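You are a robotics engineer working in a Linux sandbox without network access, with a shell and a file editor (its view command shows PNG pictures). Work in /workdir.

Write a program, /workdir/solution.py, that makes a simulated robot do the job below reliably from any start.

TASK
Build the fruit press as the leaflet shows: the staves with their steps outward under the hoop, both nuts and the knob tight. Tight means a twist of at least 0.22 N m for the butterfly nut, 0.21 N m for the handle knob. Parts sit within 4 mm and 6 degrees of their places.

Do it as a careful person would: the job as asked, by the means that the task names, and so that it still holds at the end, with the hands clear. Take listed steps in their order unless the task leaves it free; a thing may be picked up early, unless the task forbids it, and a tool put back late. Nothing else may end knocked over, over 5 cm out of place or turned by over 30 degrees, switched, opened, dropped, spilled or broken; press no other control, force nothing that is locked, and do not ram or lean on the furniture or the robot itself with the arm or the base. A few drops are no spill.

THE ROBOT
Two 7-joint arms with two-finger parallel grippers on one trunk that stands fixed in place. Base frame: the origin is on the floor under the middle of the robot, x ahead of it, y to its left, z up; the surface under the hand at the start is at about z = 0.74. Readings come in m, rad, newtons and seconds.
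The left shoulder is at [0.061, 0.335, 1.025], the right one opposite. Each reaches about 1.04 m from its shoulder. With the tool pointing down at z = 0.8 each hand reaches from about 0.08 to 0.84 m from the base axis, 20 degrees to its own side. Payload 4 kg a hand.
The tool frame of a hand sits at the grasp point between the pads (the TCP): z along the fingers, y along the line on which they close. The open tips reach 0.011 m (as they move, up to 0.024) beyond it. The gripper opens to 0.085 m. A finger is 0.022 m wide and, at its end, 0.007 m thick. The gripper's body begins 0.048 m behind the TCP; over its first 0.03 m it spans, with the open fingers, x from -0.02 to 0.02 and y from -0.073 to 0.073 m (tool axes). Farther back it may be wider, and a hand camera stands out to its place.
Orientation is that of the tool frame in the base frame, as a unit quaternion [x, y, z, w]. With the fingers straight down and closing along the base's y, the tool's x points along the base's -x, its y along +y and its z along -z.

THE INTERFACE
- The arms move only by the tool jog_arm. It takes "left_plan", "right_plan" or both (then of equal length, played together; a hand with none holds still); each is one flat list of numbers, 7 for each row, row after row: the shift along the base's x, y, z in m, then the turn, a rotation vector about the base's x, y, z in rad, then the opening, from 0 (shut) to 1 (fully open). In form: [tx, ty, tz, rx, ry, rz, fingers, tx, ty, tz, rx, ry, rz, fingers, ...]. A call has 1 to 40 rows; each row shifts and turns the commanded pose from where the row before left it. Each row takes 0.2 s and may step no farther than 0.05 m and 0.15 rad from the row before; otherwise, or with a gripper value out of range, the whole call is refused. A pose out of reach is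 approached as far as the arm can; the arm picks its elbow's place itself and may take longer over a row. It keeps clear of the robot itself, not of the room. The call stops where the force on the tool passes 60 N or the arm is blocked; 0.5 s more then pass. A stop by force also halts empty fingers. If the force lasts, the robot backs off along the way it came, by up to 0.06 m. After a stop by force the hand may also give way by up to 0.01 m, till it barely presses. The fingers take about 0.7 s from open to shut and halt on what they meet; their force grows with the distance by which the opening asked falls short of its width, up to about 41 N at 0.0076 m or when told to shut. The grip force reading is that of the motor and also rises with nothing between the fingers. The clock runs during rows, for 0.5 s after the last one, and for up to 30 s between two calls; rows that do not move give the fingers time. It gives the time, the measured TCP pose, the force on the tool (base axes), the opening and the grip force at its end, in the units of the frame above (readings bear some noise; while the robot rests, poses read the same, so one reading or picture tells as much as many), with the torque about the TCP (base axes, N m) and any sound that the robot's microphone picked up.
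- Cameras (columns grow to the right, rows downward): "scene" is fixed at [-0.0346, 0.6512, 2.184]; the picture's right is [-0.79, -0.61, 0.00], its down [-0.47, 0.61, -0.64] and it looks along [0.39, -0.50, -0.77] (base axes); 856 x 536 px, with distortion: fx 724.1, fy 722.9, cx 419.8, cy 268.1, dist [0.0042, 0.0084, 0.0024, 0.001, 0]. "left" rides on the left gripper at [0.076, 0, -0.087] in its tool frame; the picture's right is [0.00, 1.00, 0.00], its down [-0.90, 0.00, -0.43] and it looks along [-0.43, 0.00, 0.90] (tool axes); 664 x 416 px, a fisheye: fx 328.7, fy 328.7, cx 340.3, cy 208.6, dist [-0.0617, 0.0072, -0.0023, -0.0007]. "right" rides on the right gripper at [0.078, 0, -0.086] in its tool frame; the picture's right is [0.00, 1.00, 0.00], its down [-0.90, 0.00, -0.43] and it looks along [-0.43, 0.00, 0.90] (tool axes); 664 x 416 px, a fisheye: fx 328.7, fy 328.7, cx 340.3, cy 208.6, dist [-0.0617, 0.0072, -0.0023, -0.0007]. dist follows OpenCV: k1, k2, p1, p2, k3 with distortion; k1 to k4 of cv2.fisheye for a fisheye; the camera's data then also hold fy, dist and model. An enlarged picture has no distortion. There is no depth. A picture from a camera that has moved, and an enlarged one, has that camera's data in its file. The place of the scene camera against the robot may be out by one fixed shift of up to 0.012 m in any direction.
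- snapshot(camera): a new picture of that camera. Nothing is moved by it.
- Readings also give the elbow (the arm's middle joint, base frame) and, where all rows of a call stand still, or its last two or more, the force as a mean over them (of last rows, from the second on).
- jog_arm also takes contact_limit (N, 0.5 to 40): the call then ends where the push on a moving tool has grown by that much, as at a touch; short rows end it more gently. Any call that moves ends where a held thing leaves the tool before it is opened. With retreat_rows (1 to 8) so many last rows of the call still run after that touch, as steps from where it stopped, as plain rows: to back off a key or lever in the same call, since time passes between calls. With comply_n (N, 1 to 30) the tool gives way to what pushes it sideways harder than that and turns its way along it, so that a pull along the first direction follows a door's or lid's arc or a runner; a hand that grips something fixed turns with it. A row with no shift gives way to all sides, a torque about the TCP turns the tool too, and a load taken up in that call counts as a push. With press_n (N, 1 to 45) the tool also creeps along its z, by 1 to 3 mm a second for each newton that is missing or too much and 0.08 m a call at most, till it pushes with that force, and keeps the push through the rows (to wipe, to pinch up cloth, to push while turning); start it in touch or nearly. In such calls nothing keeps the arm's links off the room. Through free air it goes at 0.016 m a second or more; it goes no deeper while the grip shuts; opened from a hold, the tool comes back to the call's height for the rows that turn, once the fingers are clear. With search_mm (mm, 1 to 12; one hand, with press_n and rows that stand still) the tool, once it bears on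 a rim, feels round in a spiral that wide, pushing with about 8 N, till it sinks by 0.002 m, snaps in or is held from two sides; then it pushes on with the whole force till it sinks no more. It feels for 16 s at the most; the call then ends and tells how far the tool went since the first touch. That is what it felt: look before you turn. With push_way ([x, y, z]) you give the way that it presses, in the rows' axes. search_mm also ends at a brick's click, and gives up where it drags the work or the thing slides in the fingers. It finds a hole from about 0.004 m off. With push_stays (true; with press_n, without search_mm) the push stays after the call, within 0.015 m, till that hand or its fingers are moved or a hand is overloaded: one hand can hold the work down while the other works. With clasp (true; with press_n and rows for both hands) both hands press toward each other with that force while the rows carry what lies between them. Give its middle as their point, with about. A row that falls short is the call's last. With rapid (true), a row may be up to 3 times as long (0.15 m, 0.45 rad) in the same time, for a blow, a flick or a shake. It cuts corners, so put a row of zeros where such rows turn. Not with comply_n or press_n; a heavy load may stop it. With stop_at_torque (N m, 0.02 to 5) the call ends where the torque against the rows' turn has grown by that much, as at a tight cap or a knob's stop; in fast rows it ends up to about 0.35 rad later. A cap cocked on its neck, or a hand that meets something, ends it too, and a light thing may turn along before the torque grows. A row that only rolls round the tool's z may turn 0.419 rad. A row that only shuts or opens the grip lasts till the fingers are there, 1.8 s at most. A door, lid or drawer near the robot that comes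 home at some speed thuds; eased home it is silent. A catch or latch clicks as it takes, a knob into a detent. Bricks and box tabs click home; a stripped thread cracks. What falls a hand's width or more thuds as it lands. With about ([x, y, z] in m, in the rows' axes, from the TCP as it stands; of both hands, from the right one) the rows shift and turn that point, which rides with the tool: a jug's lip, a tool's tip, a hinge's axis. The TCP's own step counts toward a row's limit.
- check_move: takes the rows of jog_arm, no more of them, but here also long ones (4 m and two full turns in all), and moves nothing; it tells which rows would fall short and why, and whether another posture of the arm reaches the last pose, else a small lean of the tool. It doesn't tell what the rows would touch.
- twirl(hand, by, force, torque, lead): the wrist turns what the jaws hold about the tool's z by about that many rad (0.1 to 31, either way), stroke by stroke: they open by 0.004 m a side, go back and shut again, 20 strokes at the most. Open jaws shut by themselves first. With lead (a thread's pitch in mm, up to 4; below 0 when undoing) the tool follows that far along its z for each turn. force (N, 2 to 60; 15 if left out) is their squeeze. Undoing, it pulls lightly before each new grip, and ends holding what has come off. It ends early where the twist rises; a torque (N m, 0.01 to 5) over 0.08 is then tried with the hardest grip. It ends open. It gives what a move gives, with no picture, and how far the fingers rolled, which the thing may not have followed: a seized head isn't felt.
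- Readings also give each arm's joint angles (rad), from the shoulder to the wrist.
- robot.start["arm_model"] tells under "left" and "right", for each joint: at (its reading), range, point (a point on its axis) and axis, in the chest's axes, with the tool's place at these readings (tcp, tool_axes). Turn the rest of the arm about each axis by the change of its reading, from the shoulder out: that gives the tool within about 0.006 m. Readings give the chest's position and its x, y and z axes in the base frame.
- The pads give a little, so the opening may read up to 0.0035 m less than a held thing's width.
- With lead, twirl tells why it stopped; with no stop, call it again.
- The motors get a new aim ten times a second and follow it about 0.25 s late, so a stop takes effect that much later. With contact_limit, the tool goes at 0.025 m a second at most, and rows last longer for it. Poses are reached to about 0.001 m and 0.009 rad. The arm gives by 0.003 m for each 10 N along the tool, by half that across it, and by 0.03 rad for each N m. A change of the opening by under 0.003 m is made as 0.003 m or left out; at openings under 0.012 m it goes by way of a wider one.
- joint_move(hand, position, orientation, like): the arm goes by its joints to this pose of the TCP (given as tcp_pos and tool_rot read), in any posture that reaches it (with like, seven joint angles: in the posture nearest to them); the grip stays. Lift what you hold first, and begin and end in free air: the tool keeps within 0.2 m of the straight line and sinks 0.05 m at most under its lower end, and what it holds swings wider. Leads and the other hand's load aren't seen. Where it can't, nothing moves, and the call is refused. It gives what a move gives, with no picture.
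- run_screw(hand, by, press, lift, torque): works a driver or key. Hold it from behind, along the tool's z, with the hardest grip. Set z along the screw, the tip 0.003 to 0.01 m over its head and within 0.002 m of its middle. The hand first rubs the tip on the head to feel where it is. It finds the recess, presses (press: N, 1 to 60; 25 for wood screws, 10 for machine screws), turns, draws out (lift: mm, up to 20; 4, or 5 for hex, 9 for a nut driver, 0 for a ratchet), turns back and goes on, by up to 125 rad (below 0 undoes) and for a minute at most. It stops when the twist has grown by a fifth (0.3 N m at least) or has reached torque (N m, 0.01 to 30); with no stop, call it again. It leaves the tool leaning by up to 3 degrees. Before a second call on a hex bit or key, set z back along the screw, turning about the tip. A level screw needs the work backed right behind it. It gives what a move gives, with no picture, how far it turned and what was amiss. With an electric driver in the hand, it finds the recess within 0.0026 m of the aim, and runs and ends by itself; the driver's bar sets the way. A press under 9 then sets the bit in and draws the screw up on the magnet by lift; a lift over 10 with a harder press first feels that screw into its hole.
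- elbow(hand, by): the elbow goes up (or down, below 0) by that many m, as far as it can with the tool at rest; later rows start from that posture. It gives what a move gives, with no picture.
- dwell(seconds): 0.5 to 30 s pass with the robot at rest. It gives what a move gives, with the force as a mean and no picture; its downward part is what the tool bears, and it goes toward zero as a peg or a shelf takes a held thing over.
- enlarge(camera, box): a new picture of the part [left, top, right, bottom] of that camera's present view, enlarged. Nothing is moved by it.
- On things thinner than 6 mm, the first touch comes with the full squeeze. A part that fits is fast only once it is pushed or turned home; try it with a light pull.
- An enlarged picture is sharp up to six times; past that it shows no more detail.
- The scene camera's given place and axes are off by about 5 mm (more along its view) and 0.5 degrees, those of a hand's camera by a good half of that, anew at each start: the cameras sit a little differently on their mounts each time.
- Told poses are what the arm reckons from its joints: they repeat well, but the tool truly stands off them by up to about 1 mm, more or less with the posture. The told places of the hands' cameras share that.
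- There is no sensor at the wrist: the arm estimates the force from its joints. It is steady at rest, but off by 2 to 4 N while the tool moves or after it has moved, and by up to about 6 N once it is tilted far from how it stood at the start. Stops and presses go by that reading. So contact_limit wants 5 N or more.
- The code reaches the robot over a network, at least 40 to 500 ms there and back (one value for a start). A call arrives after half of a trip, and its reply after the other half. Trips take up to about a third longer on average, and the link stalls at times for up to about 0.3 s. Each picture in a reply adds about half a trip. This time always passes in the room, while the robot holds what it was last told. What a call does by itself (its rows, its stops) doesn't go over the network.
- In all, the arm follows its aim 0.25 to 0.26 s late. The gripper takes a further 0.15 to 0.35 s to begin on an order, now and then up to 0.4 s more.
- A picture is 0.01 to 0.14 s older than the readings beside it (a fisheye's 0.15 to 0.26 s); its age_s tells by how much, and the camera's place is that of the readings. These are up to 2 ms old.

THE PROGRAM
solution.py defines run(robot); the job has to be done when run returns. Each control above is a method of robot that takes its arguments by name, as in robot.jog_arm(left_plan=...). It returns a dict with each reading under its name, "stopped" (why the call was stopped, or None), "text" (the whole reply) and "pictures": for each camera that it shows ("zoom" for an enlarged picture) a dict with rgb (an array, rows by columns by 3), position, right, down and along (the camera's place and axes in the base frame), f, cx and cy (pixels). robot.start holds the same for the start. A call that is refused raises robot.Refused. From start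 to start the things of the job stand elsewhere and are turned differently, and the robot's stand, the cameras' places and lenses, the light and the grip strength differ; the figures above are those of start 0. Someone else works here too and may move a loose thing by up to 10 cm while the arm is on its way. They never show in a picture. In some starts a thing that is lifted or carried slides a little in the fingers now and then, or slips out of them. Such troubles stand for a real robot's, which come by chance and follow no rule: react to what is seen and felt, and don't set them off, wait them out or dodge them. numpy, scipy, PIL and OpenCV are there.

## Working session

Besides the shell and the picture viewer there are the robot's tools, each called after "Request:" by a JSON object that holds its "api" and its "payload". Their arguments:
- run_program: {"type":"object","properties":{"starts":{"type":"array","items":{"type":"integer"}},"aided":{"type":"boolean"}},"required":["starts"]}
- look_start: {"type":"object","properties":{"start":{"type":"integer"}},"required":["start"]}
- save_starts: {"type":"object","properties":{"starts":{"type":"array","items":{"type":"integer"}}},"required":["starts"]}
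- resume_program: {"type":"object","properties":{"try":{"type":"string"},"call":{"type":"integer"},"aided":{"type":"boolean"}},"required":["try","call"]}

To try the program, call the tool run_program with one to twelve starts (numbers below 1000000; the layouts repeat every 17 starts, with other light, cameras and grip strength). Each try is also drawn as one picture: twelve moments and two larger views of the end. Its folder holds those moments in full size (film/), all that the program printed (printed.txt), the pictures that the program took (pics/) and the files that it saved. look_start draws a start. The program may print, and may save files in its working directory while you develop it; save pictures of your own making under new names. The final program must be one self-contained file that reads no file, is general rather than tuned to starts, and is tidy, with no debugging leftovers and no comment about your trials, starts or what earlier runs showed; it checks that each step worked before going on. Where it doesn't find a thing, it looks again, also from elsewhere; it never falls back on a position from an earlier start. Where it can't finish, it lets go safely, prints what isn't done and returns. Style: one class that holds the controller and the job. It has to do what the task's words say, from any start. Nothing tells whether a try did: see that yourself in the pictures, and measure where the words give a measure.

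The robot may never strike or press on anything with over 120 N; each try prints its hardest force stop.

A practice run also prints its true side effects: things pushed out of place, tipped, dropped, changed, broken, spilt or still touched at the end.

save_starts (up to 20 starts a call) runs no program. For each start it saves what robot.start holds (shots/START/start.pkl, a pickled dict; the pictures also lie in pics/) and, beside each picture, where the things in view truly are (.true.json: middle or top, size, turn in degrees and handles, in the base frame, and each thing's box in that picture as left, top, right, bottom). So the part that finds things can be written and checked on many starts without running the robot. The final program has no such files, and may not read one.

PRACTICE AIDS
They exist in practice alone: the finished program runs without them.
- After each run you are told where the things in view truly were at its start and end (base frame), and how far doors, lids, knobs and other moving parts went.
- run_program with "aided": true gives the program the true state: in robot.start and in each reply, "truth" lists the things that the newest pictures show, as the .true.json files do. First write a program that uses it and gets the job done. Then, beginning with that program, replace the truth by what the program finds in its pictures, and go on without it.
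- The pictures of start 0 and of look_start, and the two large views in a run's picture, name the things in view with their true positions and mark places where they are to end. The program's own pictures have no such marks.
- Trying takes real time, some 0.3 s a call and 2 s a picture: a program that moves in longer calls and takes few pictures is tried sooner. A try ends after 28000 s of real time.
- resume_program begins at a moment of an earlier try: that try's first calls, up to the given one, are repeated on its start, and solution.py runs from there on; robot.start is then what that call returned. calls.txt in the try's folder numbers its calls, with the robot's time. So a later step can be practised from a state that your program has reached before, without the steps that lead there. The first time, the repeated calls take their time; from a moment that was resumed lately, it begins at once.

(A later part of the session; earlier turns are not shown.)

```bash
cd /workdir; sed -n 60,150p runs/045_start128/log.txt | cut -c1-220
```

```text
    v20 fit basin+1 ag 0.70 n 1616 d [-0.6  0.  -0.7  0.5 -0.4 -0.1]
    v20 fit stave 8+0 ag 0.57 n 152 d [-0.  -0.1  0.   0.9  0.6 -0.8]
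    v20 fit stave 8+0 ag 0.66 n 152 d [-0.2 -0.1  0.9  1.  -0.  -0.5]
#55 t117 jog_a l n10  [0.5515, 0.0098, 0.8854] F [0.7, 0.6, 0.6] w 0.0062 q 0.2 0.9 -0.8 1.2 0.6 1.3 0.1 el 1.28 
    v21 fit basin+1 ag 0.89 n 1188 d [ 0.3 -0.4 -1.6 -0.2 -0.1  0.1]
    v21 fit stave 8+0 ag 0.58 n 152 d [-0.1 -0.   0.  -2.6 -0.1  0.1]
    v21 fit stave 8+0 ag 0.62 n 151 d [-0.6 -0.   0.5 -2.8  4.2  0.2]
    align [ 0.  -0.1 10.3 -1.6 -4.  -2.2]
#57 t118 jog_a l n2  [0.5519, 0.0092, 0.8752] F [-0.1, -0.3, 0.2] w 0.0062 q 0.2 0.9 -0.8 1.2 0.6 1.3 0.1 el 1.28 
#58 t119 jog_a l n2  [0.5519, 0.0092, 0.8754] F [-0.2, -0.4, 0.2] w 0.0062 q 0.2 0.9 -0.8 1.2 0.6 1.3 0.1 el 1.28 
#59 t120 jog_a l n2  [0.5515, 0.0077, 0.8752] F [0.7, 0.0, 0.3] w 0.0062 q 0.2 0.9 -0.8 1.2 0.6 1.3 0.1 el 1.28 
#60 t123 jog_a l n11 {'contact_limit': 14} [0.5517, 0.0085, 0.8546] F [-1.1, 1.0, 0.4] w 0.0062 q 0.2 1.0 -0.8 1.2 0.7 1.2 0.1 el 1.27 STOP in row 11 (left hand): limit was asked; the commanded pose now lies on the row's
    gap stave 8 1.5
#61 t124 jog_a l n1  [0.5517, 0.0085, 0.8545] F [-1.0, 0.8, 0.4] w 0.0179 q 0.2 1.0 -0.8 1.2 0.7 1.2 0.1 el 1.27 
#62 t126 jog_a l n5  [0.5514, 0.0083, 0.8945] F [-0.5, 1.0, -0.1] w 0.0179 q 0.2 0.9 -0.8 1.2 0.6 1.3 0.1 el 1.28 
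    v22 fit basin+2 ag 0.80 n 498 d [ 0.2  0.3 -0.7 -0.4 -0.7 -2.8]
    v22 fit stave 8+0 ag 0.84 n 158 d [-0.  -0.1  0.  -1.9 -2.9  1.5]
    v22 fit stave 8+0 ag 0.84 n 158 d [-0.  -0.2 -0.2 -2.9 -4.5  3.9]
    seat stave 8 0.84 [-0.  -0.1  0.  -1.9 -2.9  1.5]
    FIT stave 3 left 0.51
#64 t129 jog_a l n5  [0.5519, 0.0084, 0.9578] F [0.8, -0.4, 1.0] w 0.0179 q 0.3 0.9 -0.8 1.0 0.6 1.4 0.2 el 1.3 
#65 t132 jog_a l n12  [0.6875, 0.2537, 0.9563] F [0.9, -0.7, 0.7] w 0.0242 q -0.2 1.0 -0.9 0.8 0.7 1.6 1.3 el 1.26 
    v23 fit rack 1+5 ag 0.94 n 338 d [ 0.  -0.4 -0.3 -0.   0.   3.2]
    v23 fit stave 3+0 ag 0.94 n 113 d [-0.  -0.   0.  -0.1 -0.2  0.5]
    v23 fit stave 3+0 ag 0.60 n 113 d [-0.   0.2  0.  -1.6 -0.3  0. ]
#67 t134 jog_a l n6  [0.6885, 0.254, 0.885] F [0.6, -0.4, 1.7] w 0.0242 q -0.2 1.1 -0.9 0.9 0.8 1.4 1.3 el 1.24 
    v24 fit rack 1+5 ag 0.96 n 313 d [-0.5 -0.3 -0.1 -0.   0.   0.5]
#69 t136 jog_a l n3 {'contact_limit': 12} [0.6886, 0.2533, 0.8513] F [0.3, -0.7, 2.0] w 0.0242 q -0.2 1.1 -0.9 1.0 0.8 1.4 1.3 el 1.22 
#70 t138 jog_a l n1  [0.6886, 0.2533, 0.8514] F [0.3, -0.7, 2.2] w 0.0062 q -0.2 1.1 -0.9 1.0 0.8 1.4 1.3 el 1.22 
#71 t139 jog_a l n2  [0.6891, 0.2534, 0.8698] F [2.0, -1.3, 1.3] w 0.0062 q -0.2 1.1 -0.9 0.9 0.8 1.4 1.3 el 1.23 
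#72 t145 jog_a l n25  [0.5118, -0.0679, 1.0385] F [1.6, 0.5, 0.4] w 0.0062 q 0.5 0.8 -0.6 0.7 0.4 1.7 -1.1 el 1.32 
    v25 fit basin+2 ag 0.76 n 1790 d [ 0.1 -0.3 -0.7  0.2 -0.5  1.3]
    v25 fit stave 3+0 ag 0.34 n 156 d [-0.1  0.1 -0.  -0.7 -0.4  0.6]
    v25 fit stave 3+0 ag 0.60 n 154 d [-0.8  0.1  0.2 -0.  -7.4  0.7]
    v25 fit stave 3+0 ag 0.62 n 157 d [ -1.2   0.    9.3   0.4 -36.    0.4]
#74 t147 jog_a l n9  [0.5132, -0.0664, 0.8951] F [1.6, 0.3, 1.9] w 0.0062 q 0.5 0.9 -0.6 1.1 0.5 1.2 -1.2 el 1.3 
    v26 fit basin+2 ag 0.89 n 1147 d [-0.1 -0.  -1.4 -0.1  0.3  0.9]
    v26 fit stave 3+0 ag 0.58 n 158 d [ 0.  -0.   0.   0.6  0.1 -0.4]
    v26 fit stave 3+0 ag 0.53 n 157 d [-0.7 -0.  -2.   1.2 14.  -0.2]
    align [-0.5 -0.   9.9  2.4 -1.4  1.9]
#76 t149 jog_a l n2  [0.512, -0.0674, 0.8852] F [1.0, -1.7, 0.3] w 0.0062 q 0.5 0.9 -0.6 1.1 0.5 1.2 -1.2 el 1.3 
#77 t150 jog_a l n2  [0.513, -0.0668, 0.8851] F [0.8, -1.0, 0.0] w 0.0062 q 0.5 0.9 -0.6 1.1 0.5 1.2 -1.2 el 1.29 
#78 t151 jog_a l n2  [0.5119, -0.0674, 0.8849] F [1.5, -1.2, -0.7] w 0.0062 q 0.5 0.9 -0.6 1.1 0.5 1.2 -1.2 el 1.3 
#79 t153 jog_a l n10 {'contact_limit': 14} [0.5125, -0.0682, 0.873] F [-0.1, 0.4, 1.6] w 0.0062 q 0.5 0.9 -0.6 1.2 0.5 1.2 -1.2 el 1.29 STOP in row 8 (left hand): limit was asked; the commanded pose now lies on the row's
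    gap stave 3 9.5
#80 t170 jog_a l n3 {'press_n': 14, 'search_mm': 5, 'push_way': [0, 0, -1]} [0.5064, -0.0683, 0.8695] F [-1.2, -1.9, 8.4] w 0.0062 q 0.5 0.9 -0.5 1.2 0.5 1.2 -1.2 el 1.29 
      TEXT left joints allow a turn about the tool's z of: [4.538, -2.618] | the left tool went since the first touch: [-0.0057, -0.0004, -0.0035]
    gap stave 3 6.0
#81 t172 jog_a l n2 {'contact_limit': 16} [0.5072, -0.0666, 0.8894] F [0.6, -0.3, -0.4] w 0.0062 q 0.5 0.9 -0.5 1.2 0.5 1.2 -1.2 el 1.3 
    v27 fit basin+2 ag 0.84 n 1228 d [-0.3 -0.1 -1.6 -0.2  0.3  0.2]
    v27 fit stave 3+0 ag 0.46 n 158 d [ 0.1 -0.1  0.  -1.4  1.6 -0.4]
    v27 fit stave 3+0 ag 0.42 n 159 d [ 0.6 -0.2  0.9  2.4 41.2 -1.4]
    align [ 5.5 -1.2  4.4  0.3 -1.8 -0.4]
#83 t173 jog_a l n2  [0.5128, -0.066, 0.8841] F [0.0, -0.6, 1.0] w 0.0062 q 0.5 0.9 -0.5 1.1 0.5 1.2 -1.2 el 1.3 
    v28 fit basin+2 ag 0.88 n 1052 d [ 0.1 -0.2 -1.6  0.   0.3 -0. ]
    v28 fit stave 3+0 ag 0.55 n 157 d [-0.  -0.  -0.  -1.8  0.3 -0.6]
    v28 fit stave 3+0 ag 0.57 n 159 d [ 0.5 -0.1  0.6  4.6 91.9 -1.5]
    align [-0.  -0.6 -1.2  1.8 -1.6  0.4]
#85 t174 jog_a l n2  [0.5123, -0.0666, 0.8858] F [-0.1, 0.0, 1.6] w 0.0062 q 0.5 0.9 -0.5 1.1 0.5 1.2 -1.2 el 1.3 
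#86 t176 jog_a l n2  [0.5117, -0.0681, 0.8856] F [1.2, 0.1, 0.6] w 0.0062 q 0.5 0.9 -0.5 1.1 0.5 1.2 -1.2 el 1.3 
#87 t177 jog_a l n2  [0.5117, -0.0681, 0.8857] F [1.2, 0.1, 0.6] w 0.0062 q 0.5 0.9 -0.5 1.1 0.5 1.2 -1.2 el 1.3 
#88 t179 jog_a l n11 {'contact_limit': 14} [0.5112, -0.0681, 0.8702] F [0.6, -0.7, 1.8] w 0.0062 q 0.5 0.9 -0.5 1.2 0.5 1.2 -1.2 el 1.29 STOP in row 10 (left hand): limit was asked; the commanded pose now lies on the row
    gap stave 3 6.9
#89 t196 jog_a l n3 {'press_n': 14, 'search_mm': 5, 'push_way': [0, 0, -1]} [0.5065, -0.0695, 0.8689] F [1.9, -0.8, 7.7] w 0.0066 q 0.5 0.9 -0.5 1.2 0.4 1.1 -1.2 el 1.3 
      TEXT left joints allow a turn about the tool's z of: [4.538, -2.618] | the left tool went since the first touch: [-0.0046, -0.0012, -0.0011]
    gap stave 3 5.6
#90 t198 jog_a l n1  [0.5066, -0.0692, 0.8689] F [1.5, 0.5, 0.1] w 0.0179 q 0.5 0.9 -0.5 1.2 0.4 1.1 -1.2 el 1.3 
#91 t200 jog_a l n5  [0.5042, -0.068, 0.903] F [0.3, -1.0, -0.5] w 0.0179 q 0.5 0.8 -0.5 1.1 0.4 1.2 -1.2 el 1.31 
    v29 fit basin+3 ag 0.68 n 467 d [-0.7  0.6 -0.5  0.3 -0.3  0.7]
    v29 fit stave 3+0 ag 0.63 n 149 d [ 0.1 -0.   0.  -9.6 12.3  4.1]
    v29 fit stave 3+0 ag 0.60 n 115 d [-0.  -0.3 -0.5  1.6 -7.6  1. ]
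    seat stave 3 0.63 [ 0.1 -0.   0.  -9.6 12.3  4.1]
    FIT stave 7 left 0.56
#93 t202 jog_a l n5  [0.504, -0.068, 0.9572] F [0.7, -1.1, 0.4] w 0.0179 q 0.5 0.8 -0.5 1.0 0.4 1.4 -1.1 el 1.32 
#94 t207 jog_a l n18  [0.5322, 0.2289, 0.9569] F [1.2, -1.2, 0.5] w 0.0242 q -0.4 0.7 -1.0 1.5 0.6 1.3 0.8 el 1.35 
    v30 fit rack 2+3 ag 0.90 n 253 d [-0.5  0.  -0.   0.  -0.   0.7]
    v30 fit stave 7+0 ag 0.93 n 121 d [ 0.  -0.   0.  -0.5 -0.1  0.6]
    v30 fit stave 7+0 ag 0.56 n 123 d [-0.   0.   0.  -0.7 -0.3 -0.1]
#96 t209 jog_a l n6  [0.5332, 0.2287, 0.8857] F [0.0, 0.5, 1.2] w 0.0242 q -0.3 0.8 -0.9 1.6 0.7 1.1 0.8 el 1.33 
    v31 fit rack 2+3 ag 0.81 n 301 d [ 0.4  0.4 -0.1  0.1  0.   7.7]
#98 t211 jog_a l n3 {'contact_limit': 12} [0.534, 0.2288, 0.8512] F [0.9, -1.3, 0.6] w 0.0242 q -0.3 0.8 -0.9 1.6 0.7 1.0 0.7 el 1.31 
#99 t213 jog_a l n1  [0.534, 0.2289, 0.8513] F [0.9, -1.3, 0.8] w 0.0062 q -0.3 0.8 -0.9 1.6 0.7 1.0 0.7 el 1.31 
#100 t214 jog_a l n2  [0.5342, 0.2291, 0.8695] F [0.9, 0.5, 1.1] w 0.0062 q -0.3 0.8 -0.9 1.6 0.7 1.1 0.8 el 1.32 
#101 t220 jog_a l n28  [0.541, -0.052, 1.0384] F [0.7, 0.8, 1.3] w 0.0062 q 0.5 0.8 -0.4 0.7 0.3 1.7 -1.6 el 1.31 
    v32 fit basin+3 ag 0.74 n 1695 d [ 0.6 -0.1 -0.8  0.3  0.6 -1.2]
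    v32 fit stave 7+0 ag 0.50 n 155 d [-0.1  0.   0.   0.2 -2.3  0.8]
    v32 fit stave 7+0 ag 0.58 n 154 d [-0.6  0.   0.3 -0.5 -2.7  0.9]
#103 t223 jog_a l n10  [0.5422, -0.0512, 0.8856] F [0.2, -0.9, 0.7] w 0.0062 q 0.5 0.9 -0.4 1.1 0.3 1.2 -1.7 el 1.29 
    v33 fit basin+3 ag 0.73 n 1264 d [ 0.4 -0.3 -1.6  0.2 -0.1  0.4]
    v33 fit stave 7+0 ag 0.72 n 157 d [-0.  -0.1 -0.   0.7 -0.3 -0.3]
    v33 fit stave 7+0 ag 0.74 n 155 d [ 0.  -0.1 -0.4  0.6  0.5 -0.2]
```

```bash
cd /workdir; ls runs/045_start128 | head -30; ls runs/045_start128 | wc -l; python3 dev/mont.py 3 1 runs/045_start128/o025.* runs/045_start128/o026.* runs/045_start128/o027.* runs/045_start128/o028.* runs/045_start128/o029.* runs/045_start128/o032.*; cat dev/mont.py
```

```text
calls.txt
film
film.png
log.txt
o013.jpg
o014.jpg
o015.jpg
o016.jpg
o017.jpg
o018.jpg
o019.jpg
o020.jpg
o021.jpg
o022.jpg
o023.jpg
o024.jpg
o025.jpg
o026.jpg
o027.jpg
o028.jpg
o029.jpg
o030.jpg
o031.jpg
o032.jpg
o033.jpg
o034.jpg
o035.jpg
o036.jpg
o037.jpg
o038.jpg
458
import sys,cv2,numpy as np
def mont(files,cols=2,out='/tmp/a.png',scale=1.0,label=True,gain=1.0):
    ims=[cv2.imread(f) if isinstance(f,str) else f for f in files]
    ims=[cv2.resize(i,None,fx=scale,fy=scale,interpolation=cv2.INTER_AREA if scale<1 else cv2.INTER_CUBIC) if scale!=1 else i for i in ims]
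    H=max(i.shape[0] for i in ims); W=max(i.shape[1] for i in ims)
    rows=(len(ims)+cols-1)//cols
    o=np.zeros((rows*H,cols*W,3),np.uint8)
    for k,i in enumerate(ims):
        y,x=(k//cols)*H,(k%cols)*W
        o[y:y+i.shape[0],x:x+i.shape[1]]=np.clip(i*gain,0,255) if gain!=1 else i
        if label and isinstance(files[k],str): cv2.putText(o,'/'.join(files[k].split('/')[-1:])[:-4],(x+4,y+16),0,0.5,(0,255,255),1)
    cv2.imwrite(out,o)
if __name__=='__main__':
    mont(sys.argv[3:],int(sys.argv[1]),scale=float(sys.argv[2]))
```

```bash
cd /workdir; cat src/b_shapes.py
```

```text
# ---------------------------------------------------------------- the parts

POST = 98.1
SLOT_ANGLES = (18 + 36 * np.arange(10)) * DEG
BOTH_ENDS = (0, np.pi)


def basin_model():
    """The posts stand on its x axis and the spout points along -y."""
    pieces = [lathe([(81.8, 0), (86, 24)], "red", corners=96),
              lathe([(82, 5), (82, 24)], corners=96, hole=True, rims=[1]),
              lathe([(74.2, 5), (74.2, 27.8)], corners=96, rims=[1], sides=False, solid=False),
              lathe([(41.8, 5), (41.8, 27.8)], hole=True, rims=[1]),
              box(-15, 15, -117, -84, 8, 16, "red", rims=[1], sides=False)]
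    for angle in SLOT_ANGLES:
        pieces.append(loft([rectangle(49.92, 61.23, -14.13, 14.13, 26.3), rectangle(48.75, 62.4, -15.3, 15.3, 27.8)],
                           hole=True, turn=angle))
    for end in BOTH_ENDS:
        pieces += [box(80, 112, -20, 20, 0, 5, "red", rims=[1], sides=False, turn=end),
                   lathe([(11, 4), (11, 26)], "red", POST, 16, rims=[], sides=False, turn=end),
                   lathe([(6.9, 26), (6.9, 140)], None, POST, 24, rims=[1], turn=end),
                   lathe([(4, 140), (4, 177.3), (3.2, 178.3)], None, POST, 24, rims=[2], turn=end)]
    return model(pieces, 2.5)


def stave_model():
    """Its step faces +y."""
    top = [rectangle(-14, 14, -5.5, 0.9, 79), rectangle(-14, 14, -5.5, 0.9, 95), rectangle(-11.4, 11.4, -5.5, -3, 102)]
    return model([box(-14, 14, -5.5, 5.5, 0, 79, "wood"), loft(top, "wood", rims=[1, 2])], 2)


def hoop_model():
    """Its lugs lie on the y axis."""
    pieces = [lathe([(62.1, 0), (62.1, 15.5)], corners=96, solid=False, rounded=True),
              lathe([(59.1, 0), (59.1, 15.5)], corners=96, hole=True, rounded=True)]
    pieces += [box(-6.8, 6.8, 62, 83.8, 0.5, 14, "red", rounded=True, turn=end) for end in BOTH_ENDS]
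    pieces += [box(59.5, 61.3, -8, 8, 0.3, 15.2, "red", rims=[], sides=False, turn=k * 15 * DEG) for k in range(24)]
    return model(pieces, 2)


def beam_model():
    """The beam along x, with the press plate below it and the screw above."""
    pieces = [box(-112, 112, -16, 16, 40, 62, "wood"),
              lathe([(46, 0), (46, 14)], "wood"),
              lathe([(13.4, 62), (13.4, 67)], corners=6, turn=30 * DEG),
              lathe([(6, 67), (6, 85.5)], corners=16, rims=[], sides=False),
              lathe([(10, 85.5), (10, 88.7)], corners=32),
              box(-5, 5, -5, 5, 88.7, 98),
              lathe([(4, 100), (4, 111.3), (3.2, 112.3)], corners=24, rims=[2])]
    pieces += [lathe([(4.76, 40), (4.76, 62)], None, POST, 24, hole=True, rims=[1], turn=end) for end in BOTH_ENDS]
    return model(pieces, 1.5)


def handle_model():
    pieces = [lathe([(13, 0), (13, 12)], "red", corners=32), box(-5.1, 5.1, -5.1, 5.1, 0, 12, hole=True, rims=[1])]
    for end in BOTH_ENDS:
        pieces += [lathe([(6, 0), (8.9, 3), (8.9, 9), (6, 12)], "red", 58.2, 24, rims=[1, 2, 3], turn=end),
                   box(10, 58, -5.8, 5.8, 2.5, 9.3, "red", turn=end)]
    return model(pieces, 1)


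def nut_model():
    wing = [(7, 3), (12.6, 3.7), (18.8, 12), (18.8, 20), (12.7, 20), (7, 10.7)]
    pieces = [lathe([(9, 0), (7.5, 10.7)], "brass", corners=32),
              lathe([(4.4, 0), (4.4, 10.7)], corners=24, hole=True, rims=[1])]
    return model(pieces + [plate(wing, -1.8, 1.8, "brass", turn=end) for end in BOTH_ENDS], 0.7)


def knob_model():
    flutes = 1 + 0.028 * np.cos(np.arange(48) * np.pi / 2)
    profile = [(14.95, 0), (14.95, 15), (14.07, 18.3), (9, 21.4)]
    return model([loft([circle(radius * flutes, z) for radius, z in profile], "black", rims=[0, 2, 3])], 1)


SHAPES = {"basin": basin_model(), "stave": stave_model(), "hoop": hoop_model(), "beam": beam_model(),
          "handle": handle_model(), "nut": nut_model(), "knob": knob_model(),
          "rack": model([box(-94, 94, -17, 17, 0, 19, "wood")]),
          "leaflet": model([plate([(0, 0), (175, 0), (141, 265)], -211, 211, "paper")], 10)}


# ---------------------------------------------------------------- the robot

HANDS = ("left", "right")
SIDE = {"left": 1, "right": -1}
SHOULDER = {hand: np.array([0.061, 0.335 * SIDE[hand], 1.025]) for hand in HANDS}
UPPER_ARM, FOREARM, WRIST_TO_TCP = 0.4208, 0.3143, 0.3095
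FULL_WIDTH = 0.0852
NOMINAL_MOUNT = pose_of_axes((0.0764, 0, -0.0863), (0, 1, 0), (-0.9026, 0, -0.4305), (-0.4305, 0, 0.9026))


def tip_reach(width):
    """How far the fingertips stand beyond the TCP at this opening."""
    return (11 + 57.15 * (np.cos(np.arcsin(width / (114.3 * MM) - 0.1)) - 0.764)) * MM


@functools.lru_cache(maxsize=256)
def gripper_model(width, whole=True):
    """The fingers at this opening, in the tool frame; whole adds the wrist and what it carries."""
    half, tip = width / MM / 2, tip_reach(width) / MM
    root = tip - 37.4
    pieces = [loft([rectangle(-20, 20, -45, 45, -98), rectangle(-20, 20, -45, 45, -80),
                    rectangle(-20, 20, -12, 12, -47)])]
    for end in BOTH_ENDS:
        pieces += [loft([rectangle(-x, x, half, half + 6.6, z) for x, z in ((11, root), (11, tip - 3), (8, tip))],
                        turn=end),
                   box(-8, 8, half + 6.6, half + 15.5, root, tip - 7, turn=end),
                   loft([rectangle(-19.5, 19.5, 6, 19, -72), rectangle(-19.5, 19.5, half, half + 13, root)], turn=end),
                   loft([rectangle(-14, 14, 40, 70, -75), rectangle(-14, 14, half, half + 31, root)], turn=end)]
    if whole:
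        pieces += [lathe([(40, -300), (40, -96)], corners=12), box(38, 102, -14, 14, -118, -80),
                   box(-56, -30, -20, 20, -118, -82), box(0, 83, -56, 56, -167, -142)]
    return model(pieces, 6)


def pads_model():
    """The wide-open pads in detail, from which a hand camera learns how it sits on its mount."""
    arc = [(6.3 + 4.7 * np.cos(angle), 6.3 + 4.7 * np.sin(angle)) for angle in np.linspace(0, np.pi / 2, 5)]
    outline = [(-11, -26.4), (11, -26.4)] + arc + [(-x, z) for x, z in reversed(arc)]
    pieces = []
    for end in BOTH_ENDS:
        pieces += [plate(outline, 44.16, 49.2, sides=False, turn=end),
                   plate(outline, 42.6, 44.16, rims=[1], sides=False, turn=end)]
    for piece in pieces:
        piece.edges = piece.edges[np.maximum(piece.edges[:, 2], piece.edges[:, 5]) > -20 * MM]
    return model(pieces, 1)


def strain(hand, tool):
    """How awkward a pose is for the arm with its elbow up; infinite where it is out of reach or bounds."""
    wrist = tool[:3, 3] - WRIST_TO_TCP * tool[:3, 2] - SHOULDER[hand]
    stretch, tilt = norm(wrist), np.arccos(np.clip(-tool[2, 2], -1, 1))
    if not 0.3 < stretch < 0.728 or tilt > 58 * DEG or SIDE[hand] * tool[1, 3] < -0.32:
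        return np.inf
    outward = wrist / stretch
    foot = (UPPER_ARM ** 2 - FOREARM ** 2 + stretch ** 2) / (2 * stretch)
    elbow = foot * outward + np.sqrt(UPPER_ARM ** 2 - foot ** 2) * unit((0, 0, 1) - outward[2] * outward)
    forearm = unit(wrist - elbow) @ tool[:3, :3]
    bend, roll = np.arccos(forearm[2]), abs(heading(forearm))
    bent_down = np.cross(unit(wrist - elbow), tool[:3, 2]) @ unit(np.cross((0, 0, 1), outward))
    if bent_down < 0.33 or bend > 1.97 or roll > 2.65:
        return np.inf
    return 1.5 * tilt + 0.1 * roll + 2 * max(0, roll - 2.1) + 30 * max(0, stretch - 0.69) + 3 * max(0, bend - 1.85)


def tool_at(arm, angles):
    """The pose of an arm's tool, in the chest's frame, at these joint angles."""
    place = np.eye(4)
    for point, axis, turn in zip(np.array(arm["point"]), np.array(arm["axis"]), angles - arm["at"]):
        place = place @ pose(*point, *axis * turn) @ pose(*-point)
    return place @ pose_of_axes(arm["tcp"], *arm["tool_axes"])


def drawn_in(hand, tool):
    """The pose itself if the arm reaches it, or else the first that it does on the way to its shoulder."""
    inward = unit((SHOULDER[hand] - tool[:3, 3]) * (1, 1, 0))
    nearer = (pose(*inward * distance) @ tool for distance in np.arange(0, 0.25, 0.005))
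    return next((option for option in nearer if np.isfinite(strain(hand, option))), tool)


def ascent(hand, tool, height):
    """The way up from a pose to a height: straight up, and inward where the arm's reach demands it."""
    rise = max(0.0, height - tool[2, 3])
    if np.isfinite(strain(hand, raised(tool, rise))):
        return [raised(tool, rise)]
    return [drawn_in(hand, raised(tool, part)) for part in np.linspace(0, rise, 2 + int(rise / 0.05))[1:]]


def tilt_and_swing(hand, tool, roll=0.0):
    """An orientation as a tilt from straight down and a heading, wound so that the wrist is near this roll."""
    axis = np.cross((0, 0, -1), tool[:3, 2])
    tilt = unit(axis) * np.arctan2(norm(axis), -tool[2, 2])
    bearing = heading(tool[:3, 3] - WRIST_TO_TCP * tool[:3, 2] - SHOULDER[hand]) + roll
    return np.r_[tilt[:2], bearing + wrap(heading(pose(0, 0, 0, *-tilt)[:3, :3] @ tool[:3, 0]) - bearing)]


def roll_of(hand, tool):
    """How far the wrist is wound counter-clockwise, seen from above, from the middle of its range."""
    return wrap(tilt_and_swing(hand, tool)[2] - heading(tool[:3, 3] - WRIST_TO_TCP * tool[:3, 2] - SHOULDER[hand]))


def glide(hand, start, goal, roll, pace):
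    """Poses, one for each row, that ease from start to goal without winding the wrist past its end."""
    first = np.r_[start[:3, 3], tilt_and_swing(hand, start, roll)]
    change = np.r_[goal[:3, 3], tilt_and_swing(hand, goal)] - first
    if abs(wrap(change[5])) < 0.3:
        change[5] = wrap(change[5])
    rows = max(norm(change[:3]) / pace, norm(change[3:]) / 0.135, 1)
    count = int(rows + 2.99) if rows > 1 else 1
    speeds = np.minimum(np.minimum(np.arange(count) + 1, count - np.arange(count)), 3)
    states = first + np.cumsum(speeds)[:, None] / speeds.sum() * change
    return [pose(*state[:5]) @ pose(rz=state[5]) @ DOWN for state in states]


# ---------------------------------------------------------------- how the parts are held and where they go

def grasp(centre, yaw, tilt, depth, width, final=True, cost=0.0):
    """Pads that meet a part round centre and close along its y turned by yaw; their tips go depth farther (mm).

    A final grasp is good for fitting the part; the others serve only to move it.
    """
    place = pose(*np.array(centre) * MM, rz=yaw * DEG) @ pose(ry=tilt * DEG) @ DOWN
    beyond = (depth - 5.7 * abs(np.sin(2 * tilt * DEG))) * MM
    return Record(place=place @ pose(z=beyond - tip_reach(width * MM)), width=width * MM, final=final, cost=cost)


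def off_the_table(place, grip):
    """A grasp on a part at this place, lifted as far as the fingertips need to clear the table."""
    tool = place @ grip.place
    clearance = (1.5 if grip.final else 0.4) * MM
    lift = max(0.0, TABLE + clearance - apply(tool, gripper_model(round(grip.width, 3)).bulk)[:, 2].min())
    return Record(place=inv(place) @ raised(tool, lift), width=grip.width, final=grip.final and lift < MM,
                  cost=grip.cost + (200 * lift if lift < 6 * MM else np.inf))


def alike(one, other):
    """Whether two grasps put the fingers in much the same places."""
    return norm((one.place - other.place)[:3, 3]) < 0.015 and abs(one.place[:3, 1] @ other.place[:3, 1]) > 0.9


def fallen_grasps(height, yaws, depth, width):
    """Steep grasps, for a part that lies on its side or on its head."""
    return [grasp((0, 0, height), yaw + flip, sign * tilt, depth, width, False, 0.5)
            for yaw in yaws for flip in FLIPS for sign in (1, -1) for tilt in (35, 45, 55, 70, 90, 110, 135)]


def wing_grasp(yaw, tilt):
    """A grasp for a nut on its side, whose lower wing lies so flat that only the pads' lowest corner reaches it."""
    grip = grasp((0, 0, 16), yaw, tilt, 6.7 + 5.7 * abs(np.sin(2 * tilt * DEG)), 37.4, False, 0.5)
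    grip.place = grip.place @ pose(6.3 * MM * np.sign(tilt) * np.clip((98 - abs(tilt)) / 15, -1, 1))
    return grip


TILTS = (0, 6, -6, 12, -12, 18, -18, 25, -25)
FLIPS = (0, 180)
GRASPS = {
    "stave": [grasp((0, -2.3, 91.5), flip, tilt, 10.5, 6.4) for flip in FLIPS for tilt in TILTS]
    + [grasp((0, -1, 88), 90 + flip, tilt, 10.5, 28, False, 0.5) for flip in FLIPS for tilt in TILTS]
    + [grip for height in (12, 35, 62, 85) for grip in fallen_grasps(height, [90], 3, 28)]
    + fallen_grasps(62, [0], 9, 11),
    "hoop": [grasp((0, 75.5 * end, 7.5), -90 * end + flip, tilt, 5.5, 13.6, not flip)
             for end in (1, -1) for flip in FLIPS for tilt in TILTS],
    "beam": [grasp((26 * np.cos(flip * DEG), 0, 52), flip, tilt, 9, 32) for flip in FLIPS for tilt in TILTS],
    "handle": [grasp((0, 0, 6.5), flip + yaw, tilt, 4.5, 26, cost=abs(yaw) / 10)
               for flip in FLIPS for yaw in (0, 22.5, -22.5) for tilt in TILTS],
    "nut": [grasp((0, 0, 16), 90 + flip, tilt, 7, 37.6, not tilt) for flip in FLIPS for tilt in TILTS]
    + [grasp((0, 0, 6), flip, tilt, 3, 17, False, 0.5) for flip in FLIPS for tilt in TILTS]
    + [wing_grasp(yaw + flip, sign * tilt)
       for yaw in (77, 90, 103) for flip in FLIPS for sign in (1, -1) for tilt in (45, 55, 70, 85, 98, 115)],
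    "knob": [grasp((0, 0, 9), yaw, tilt, 6, 29.7, not tilt) for yaw in range(15, 360, 30) for tilt in TILTS]
    + fallen_grasps(9, range(15, 180, 30), 6, 29.7),
    "basin": [grasp((63.2 * np.cos(yaw * DEG), 63.2 * np.sin(yaw * DEG), 18), yaw + 90 + flip, 0, 7, 45.6)
              for yaw in range(0, 360, 10) for flip in FLIPS],
}

# A nut runs down its stud by the tips of its wings; round its hub, the pads' edges can drive the wings hard.
HUB_GRASPS = [grasp((0, 0, 6), flip, 0, 3, 17) for flip in FLIPS]

SLOTS = [pose(rz=angle) @ pose(55.57 * MM, 0, 9 * MM, rz=-90 * DEG) for angle in SLOT_ANGLES]
RACK_SLOTS = [pose(36 * MM * k, 0, 5 * MM) for k in range(-2, 3)]
UPRIGHT, LEANING, LYING = ([pose(rx=angle * DEG) for angle in angles] for angles in ((0,), (28, -28), (90, -90)))
ANY_WAY = np.arange(0, 360, 15) * DEG

# The knob is too round for its outline to tell how it lies, so every way of resting on two lobes is tried.
ON_LOBES = [pose(rz=yaw) @ LYING[0] @ pose(rz=15 * DEG) for yaw in ANY_WAY]

# The leaflet's steps: what is done, with which kind of part, and every way it may sit, in the basin's frame.
STEPS = (("the five staves away from the spout", "stave", SLOTS[:5]),
         ("the five staves on the spout's side", "stave", SLOTS[5:]),
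         ("the hoop", "hoop", [pose(z=88 * MM, rz=end) for end in BOTH_ENDS]),
         ("the beam", "beam", [pose(z=100 * MM, rz=end) for end in BOTH_ENDS]),
         ("the butterfly nuts", "nut", [pose(x * MM, 0, 162 * MM, rz=yaw) for x in (POST, -POST) for yaw in ANY_WAY]),
         ("the handle", "handle", [pose(z=188.5 * MM, rz=end) for end in BOTH_ENDS]),
         ("the knob", "knob", [pose(z=200.3 * MM, rz=yaw) for yaw in ANY_WAY[::2]]))

THREADED = ("nut", "knob")
REVERSIBLE = SWIVELLING = ("hoop", "handle")
PITCH, THREAD_LENGTH = 1.25 * MM, 7.3 * MM
TWIST, TWIST_WHEN_SLIPPING = 0.45, 0.33

# For each part: the height above its seat at which it begins to engage.
ENTRY = {"stave": 18.8 * MM, "hoop": 23 * MM, "beam": 38.3 * MM, "nut": 16.3 * MM, "handle": 24 * MM, "knob": 12 * MM}

# For each thing: the colour by which it is sought, and the headings that are tried, in degrees.
LOOKS = {"leaflet": ("paper", range(-30, 31, 3)), "basin": ("red", range(0, 360, 6)),
         "beam": ("wood", range(0, 180, 5)), "rack": ("wood", range(0, 180, 5)), "stave": ("wood", range(0, 360, 6)),
         "hoop": ("red", range(0, 180, 6)), "handle": ("red", range(0, 180, 6)),
         "nut": ("brass", range(0, 180, 10)), "knob": ("black", (0, 15))}
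```

View /tmp/a.png

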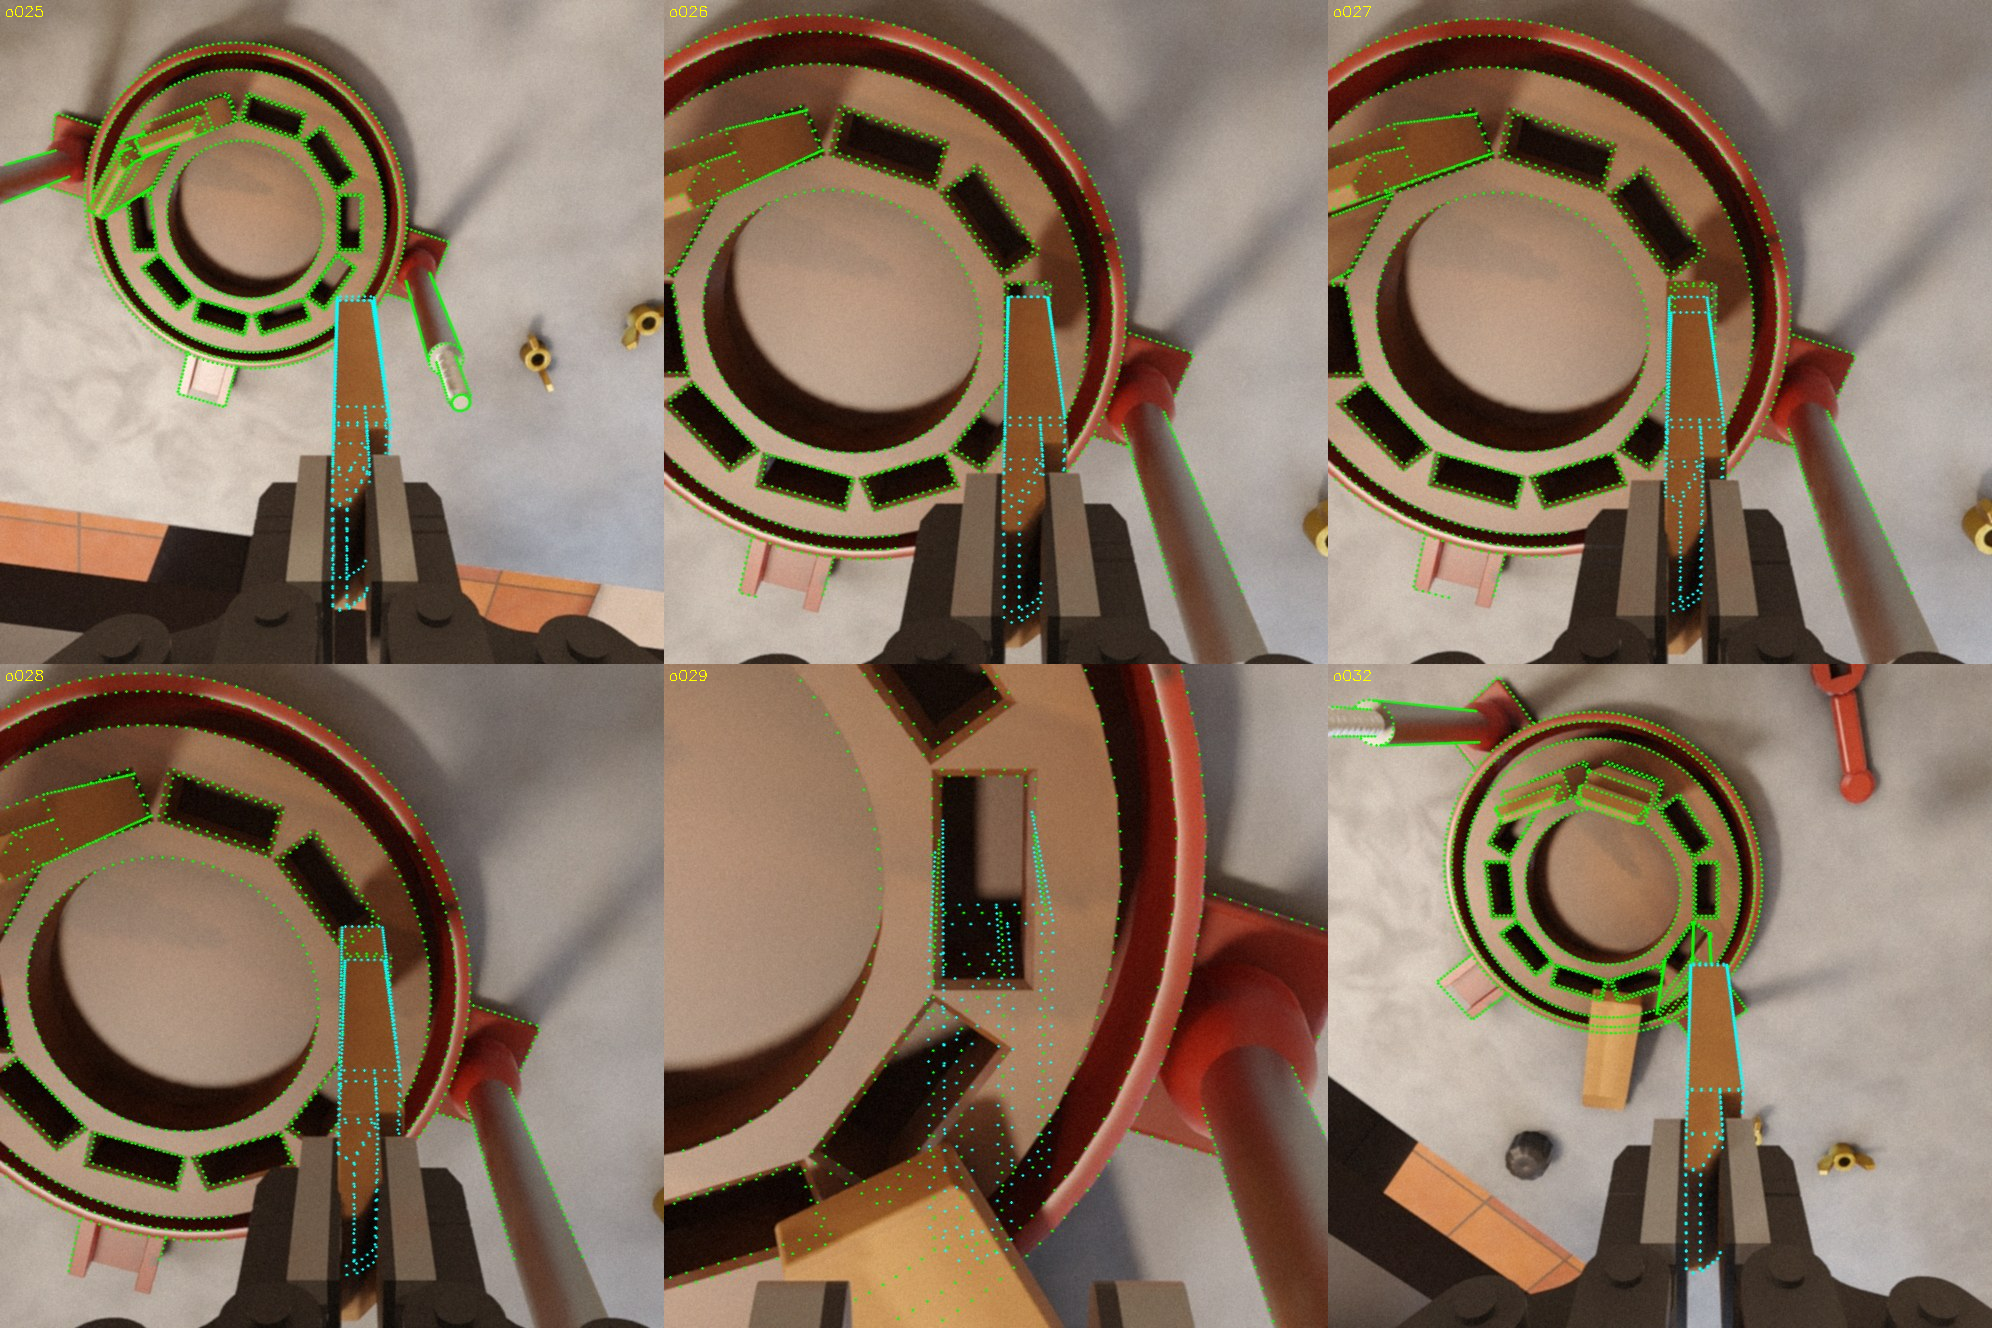

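```bash
cd /workdir; grep -n -E "SETBACK|FIT|gap |seat |ANYHOW|d \[.*[0-9][0-9]\.[0-9] .*\]$" runs/045_start130/log.txt | grep -E "SETBACK|FIT|gap |seat |ANYHOW" | cut -c1-170 | head -90
```

```text
32:    FIT stave 5 left 0.36
57:    gap stave 5 0.5
63:    seat stave 5 0.88 [ 0.   0.1  0.1 -0.2  5.6  4.7]
64:    FIT stave 4 left 0.46
87:    gap stave 4 0.7
93:    seat stave 4 0.82 [ 0.1  0.   0.1  0.1 11.1  2. ]
94:    FIT stave 3 left 0.47
118:    gap stave 3 0.3
124:    seat stave 3 0.77 [ 0.1  0.1  0.1 -0.7  8.   3.2]
125:    FIT stave 1 left 0.55
137:    SETBACK the stave 1 left the fingers
158:    ANYHOW stave 1 [0.66  0.131 0.791] [0.77 0.51 0.47 0.44 0.43] [ 0.657  0.133  0.746  0.001 -0.001  1.327]
161:    FIT stave 1 left 0.56
188:    gap stave 1 1.4
194:    seat stave 1 0.76 [-0.   0.   0.1 -0.2 -5.6 -4.9]
195:    FIT stave 2 left 0.58
217:    gap stave 2 0.8
223:    seat stave 2 0.92 [0.  0.1 0.  0.8 1.6 3. ]
224:    FIT stave 8 left 0.44
247:    gap stave 8 0.9
253:    seat stave 8 0.76 [-0.   0.   0.1 -1.  -6.7 -5.4]
254:    FIT stave 9 left 0.48
292:    gap stave 9 -5.4
298:    SETBACK the stave 9 is not in its seat
315:    ANYHOW stave 9 [0.574 0.176 0.798] [0.18] [ 0.571  0.174  0.746 -0.063 -0.088  1.577]
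321:    ANYHOW stave 9 [ 0.49  -0.013  0.765] [0.5  0.4  0.39 0.39 0.39] [ 0.486 -0.064  0.784 -1.708  0.124 -0.127]
341:    ANYHOW stave 9 [0.509 0.018 0.791] [0.4  0.39 0.36 0.34 0.34] [ 0.484 -0.062  0.778  0.154  2.33   1.976]
360:    ANYHOW stave 9 [ 0.493 -0.022  0.802] [0.4  0.36 0.35 0.35 0.35] [ 0.499  0.038  0.763  0.061 -1.662  2.563]
366:    ANYHOW stave 9 [0.576 0.181 0.791] [0.18] [ 0.573  0.176  0.746 -0.074 -0.073  1.631]
370:    ANYHOW stave 9 [0.498 0.044 0.791] [0.37 0.33 0.3  0.27 0.27] [ 0.49  -0.062  0.789 -1.76   0.314  0.115]
373:    FIT stave 7 left 0.47
397:    gap stave 7 0.1
403:    seat stave 7 0.82 [ 0.  -0.   0.1 -1.2  8.2  3.2]
404:    FIT stave 10 left 0.45
429:    gap stave 10 28.7
432:    gap stave 10 28.3
440:    SETBACK the left hand fell short
477:    ANYHOW stave 9 [ 0.495 -0.013  0.784] [0.38 0.38 0.38 0.37 0.34] [ 0.504  0.034  0.773  0.11  -2.181  1.95 ]
483:    ANYHOW stave 9 [0.574 0.177 0.791] [0.16] [ 0.573  0.175  0.745 -0.08  -0.089  1.623]
487:    ANYHOW stave 9 [0.498 0.048 0.791] [0.35 0.34 0.34 0.3  0.29] [ 0.483 -0.058  0.796 -1.933  0.098 -0.257]
504:    ANYHOW stave 9 [ 0.492 -0.008  0.789] [0.4  0.38 0.36 0.36 0.36] [ 0.502 -0.051  0.817 -0.115 -2.718 -1.489]
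510:    ANYHOW stave 9 [0.574 0.175 0.797] [0.22] [ 0.572  0.175  0.746 -0.059 -0.101  1.644]
513:    FIT stave 6 right 0.36
521:    SETBACK the stave 6 is not in its rack
540:    ANYHOW stave 6 [0.589 0.063 0.796] [0.84 0.6  0.44 0.42 0.34] [0.584 0.069 0.746 0.073 0.073 1.584]
548:    ANYHOW stave 9 [ 0.497 -0.017  0.773] [0.4  0.35 0.35 0.35 0.34] [ 0.492 -0.026  0.749 -0.008  0.011 -0.254]
554:    ANYHOW stave 9 [0.576 0.178 0.791] [0.23] [ 0.572  0.176  0.745 -0.065 -0.086  1.64 ]
558:    ANYHOW stave 9 [0.498 0.043 0.791] [0.34 0.32 0.32 0.32 0.32] [ 0.504  0.034  0.767 -0.133 -1.602  2.35 ]
575:    ANYHOW stave 9 [0.574 0.174 0.797] [0.21] [ 0.572  0.176  0.745 -0.063 -0.103  1.646]
581:    ANYHOW stave 9 [ 0.475 -0.007  0.771] [0.37 0.36 0.34 0.31 0.31] [ 0.496 -0.065  0.802 -0.183  2.438  1.682]
603:    ANYHOW stave 9 [0.506 0.019 0.791] [0.38 0.35 0.35 0.35 0.34] [ 0.488 -0.064  0.78  -1.643  0.387  0.141]
606:    FIT stave 6 left 0.77
629:    gap stave 6 27.1
632:    gap stave 6 26.3
652:    gap stave 6 24.2
655:    gap stave 6 23.9
668:    gap stave 6 26.4
671:    gap stave 6 26.5
673:    SETBACK the stave 6 did not go in
711:    ANYHOW stave 9 [ 0.5   -0.013  0.763] [0.42 0.4  0.37 0.36 0.34] [ 0.495 -0.063  0.778 -1.691 -0.112 -0.335]
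715:    ANYHOW stave 9 [ 0.497 -0.018  0.803] [0.41 0.4  0.39 0.38 0.38] [ 0.494 -0.024  0.748  0.013  0.008 -0.282]
721:    ANYHOW stave 9 [0.574 0.175 0.796] [0.21] [ 0.572  0.175  0.746 -0.061 -0.094  1.636]
740:    ANYHOW stave 9 [ 0.5   -0.018  0.797] [0.4  0.4  0.34 0.34 0.33] [ 0.495 -0.025  0.749  0.002 -0.005 -0.286]
746:    ANYHOW stave 9 [0.574 0.18  0.791] [0.21] [ 0.572  0.175  0.746 -0.073 -0.063  1.628]
750:    ANYHOW stave 9 [0.499 0.049 0.791] [0.4  0.38 0.35 0.32 0.3 ] [ 0.486 -0.058  0.79  -1.767  0.179 -0.179]
753:    FIT stave 10 left 0.11
775:    gap stave 10 28.0
778:    gap stave 10 27.7
798:    gap stave 10 28.2
801:    gap stave 10 28.3
821:    gap stave 10 28.0
824:    gap stave 10 28.2
826:    SETBACK the stave 10 did not go in
862:    ANYHOW stave 9 [ 0.491 -0.033  0.792] [0.33 0.31] [ 0.498 -0.02   0.749  0.013 -0.005 -0.238]
868:    ANYHOW stave 9 [0.574 0.179 0.791] [0.17] [ 0.572  0.175  0.747 -0.101 -0.105  1.634]
885:    ANYHOW stave 9 [ 0.495 -0.017  0.8  ] [0.38 0.33] [ 0.495 -0.023  0.748  0.017 -0.009 -0.272]
891:    ANYHOW stave 9 [0.574 0.175 0.797] [0.18] [ 0.572  0.175  0.746 -0.092 -0.121  1.629]
897:    ANYHOW stave 9 [ 0.332 -0.554  0.803] [] False
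900:    FIT stave 10 left 0.11
924:    gap stave 10 27.9
927:    gap stave 10 26.8
948:    gap stave 10 28.6
951:    gap stave 10 29.1
971:    gap stave 10 27.2
974:    gap stave 10 18.0
976:    SETBACK the stave 10 did not go in
1014:    ANYHOW stave 9 [0.573 0.175 0.798] [0.22] [ 0.572  0.175  0.745 -0.07  -0.095  1.638]
1020:    ANYHOW stave 9 [ 0.49  -0.021  0.799] [0.39 0.37] [ 0.494 -0.023  0.748  0.022 -0.006 -0.281]
1024:    ANYHOW stave 9 [ 0.312 -0.573  0.798] [] False
1061:    ANYHOW stave 9 [ 0.494 -0.021  0.801] [0.39 0.39] [ 0.497 -0.018  0.749  0.063  0.025 -0.233]
```

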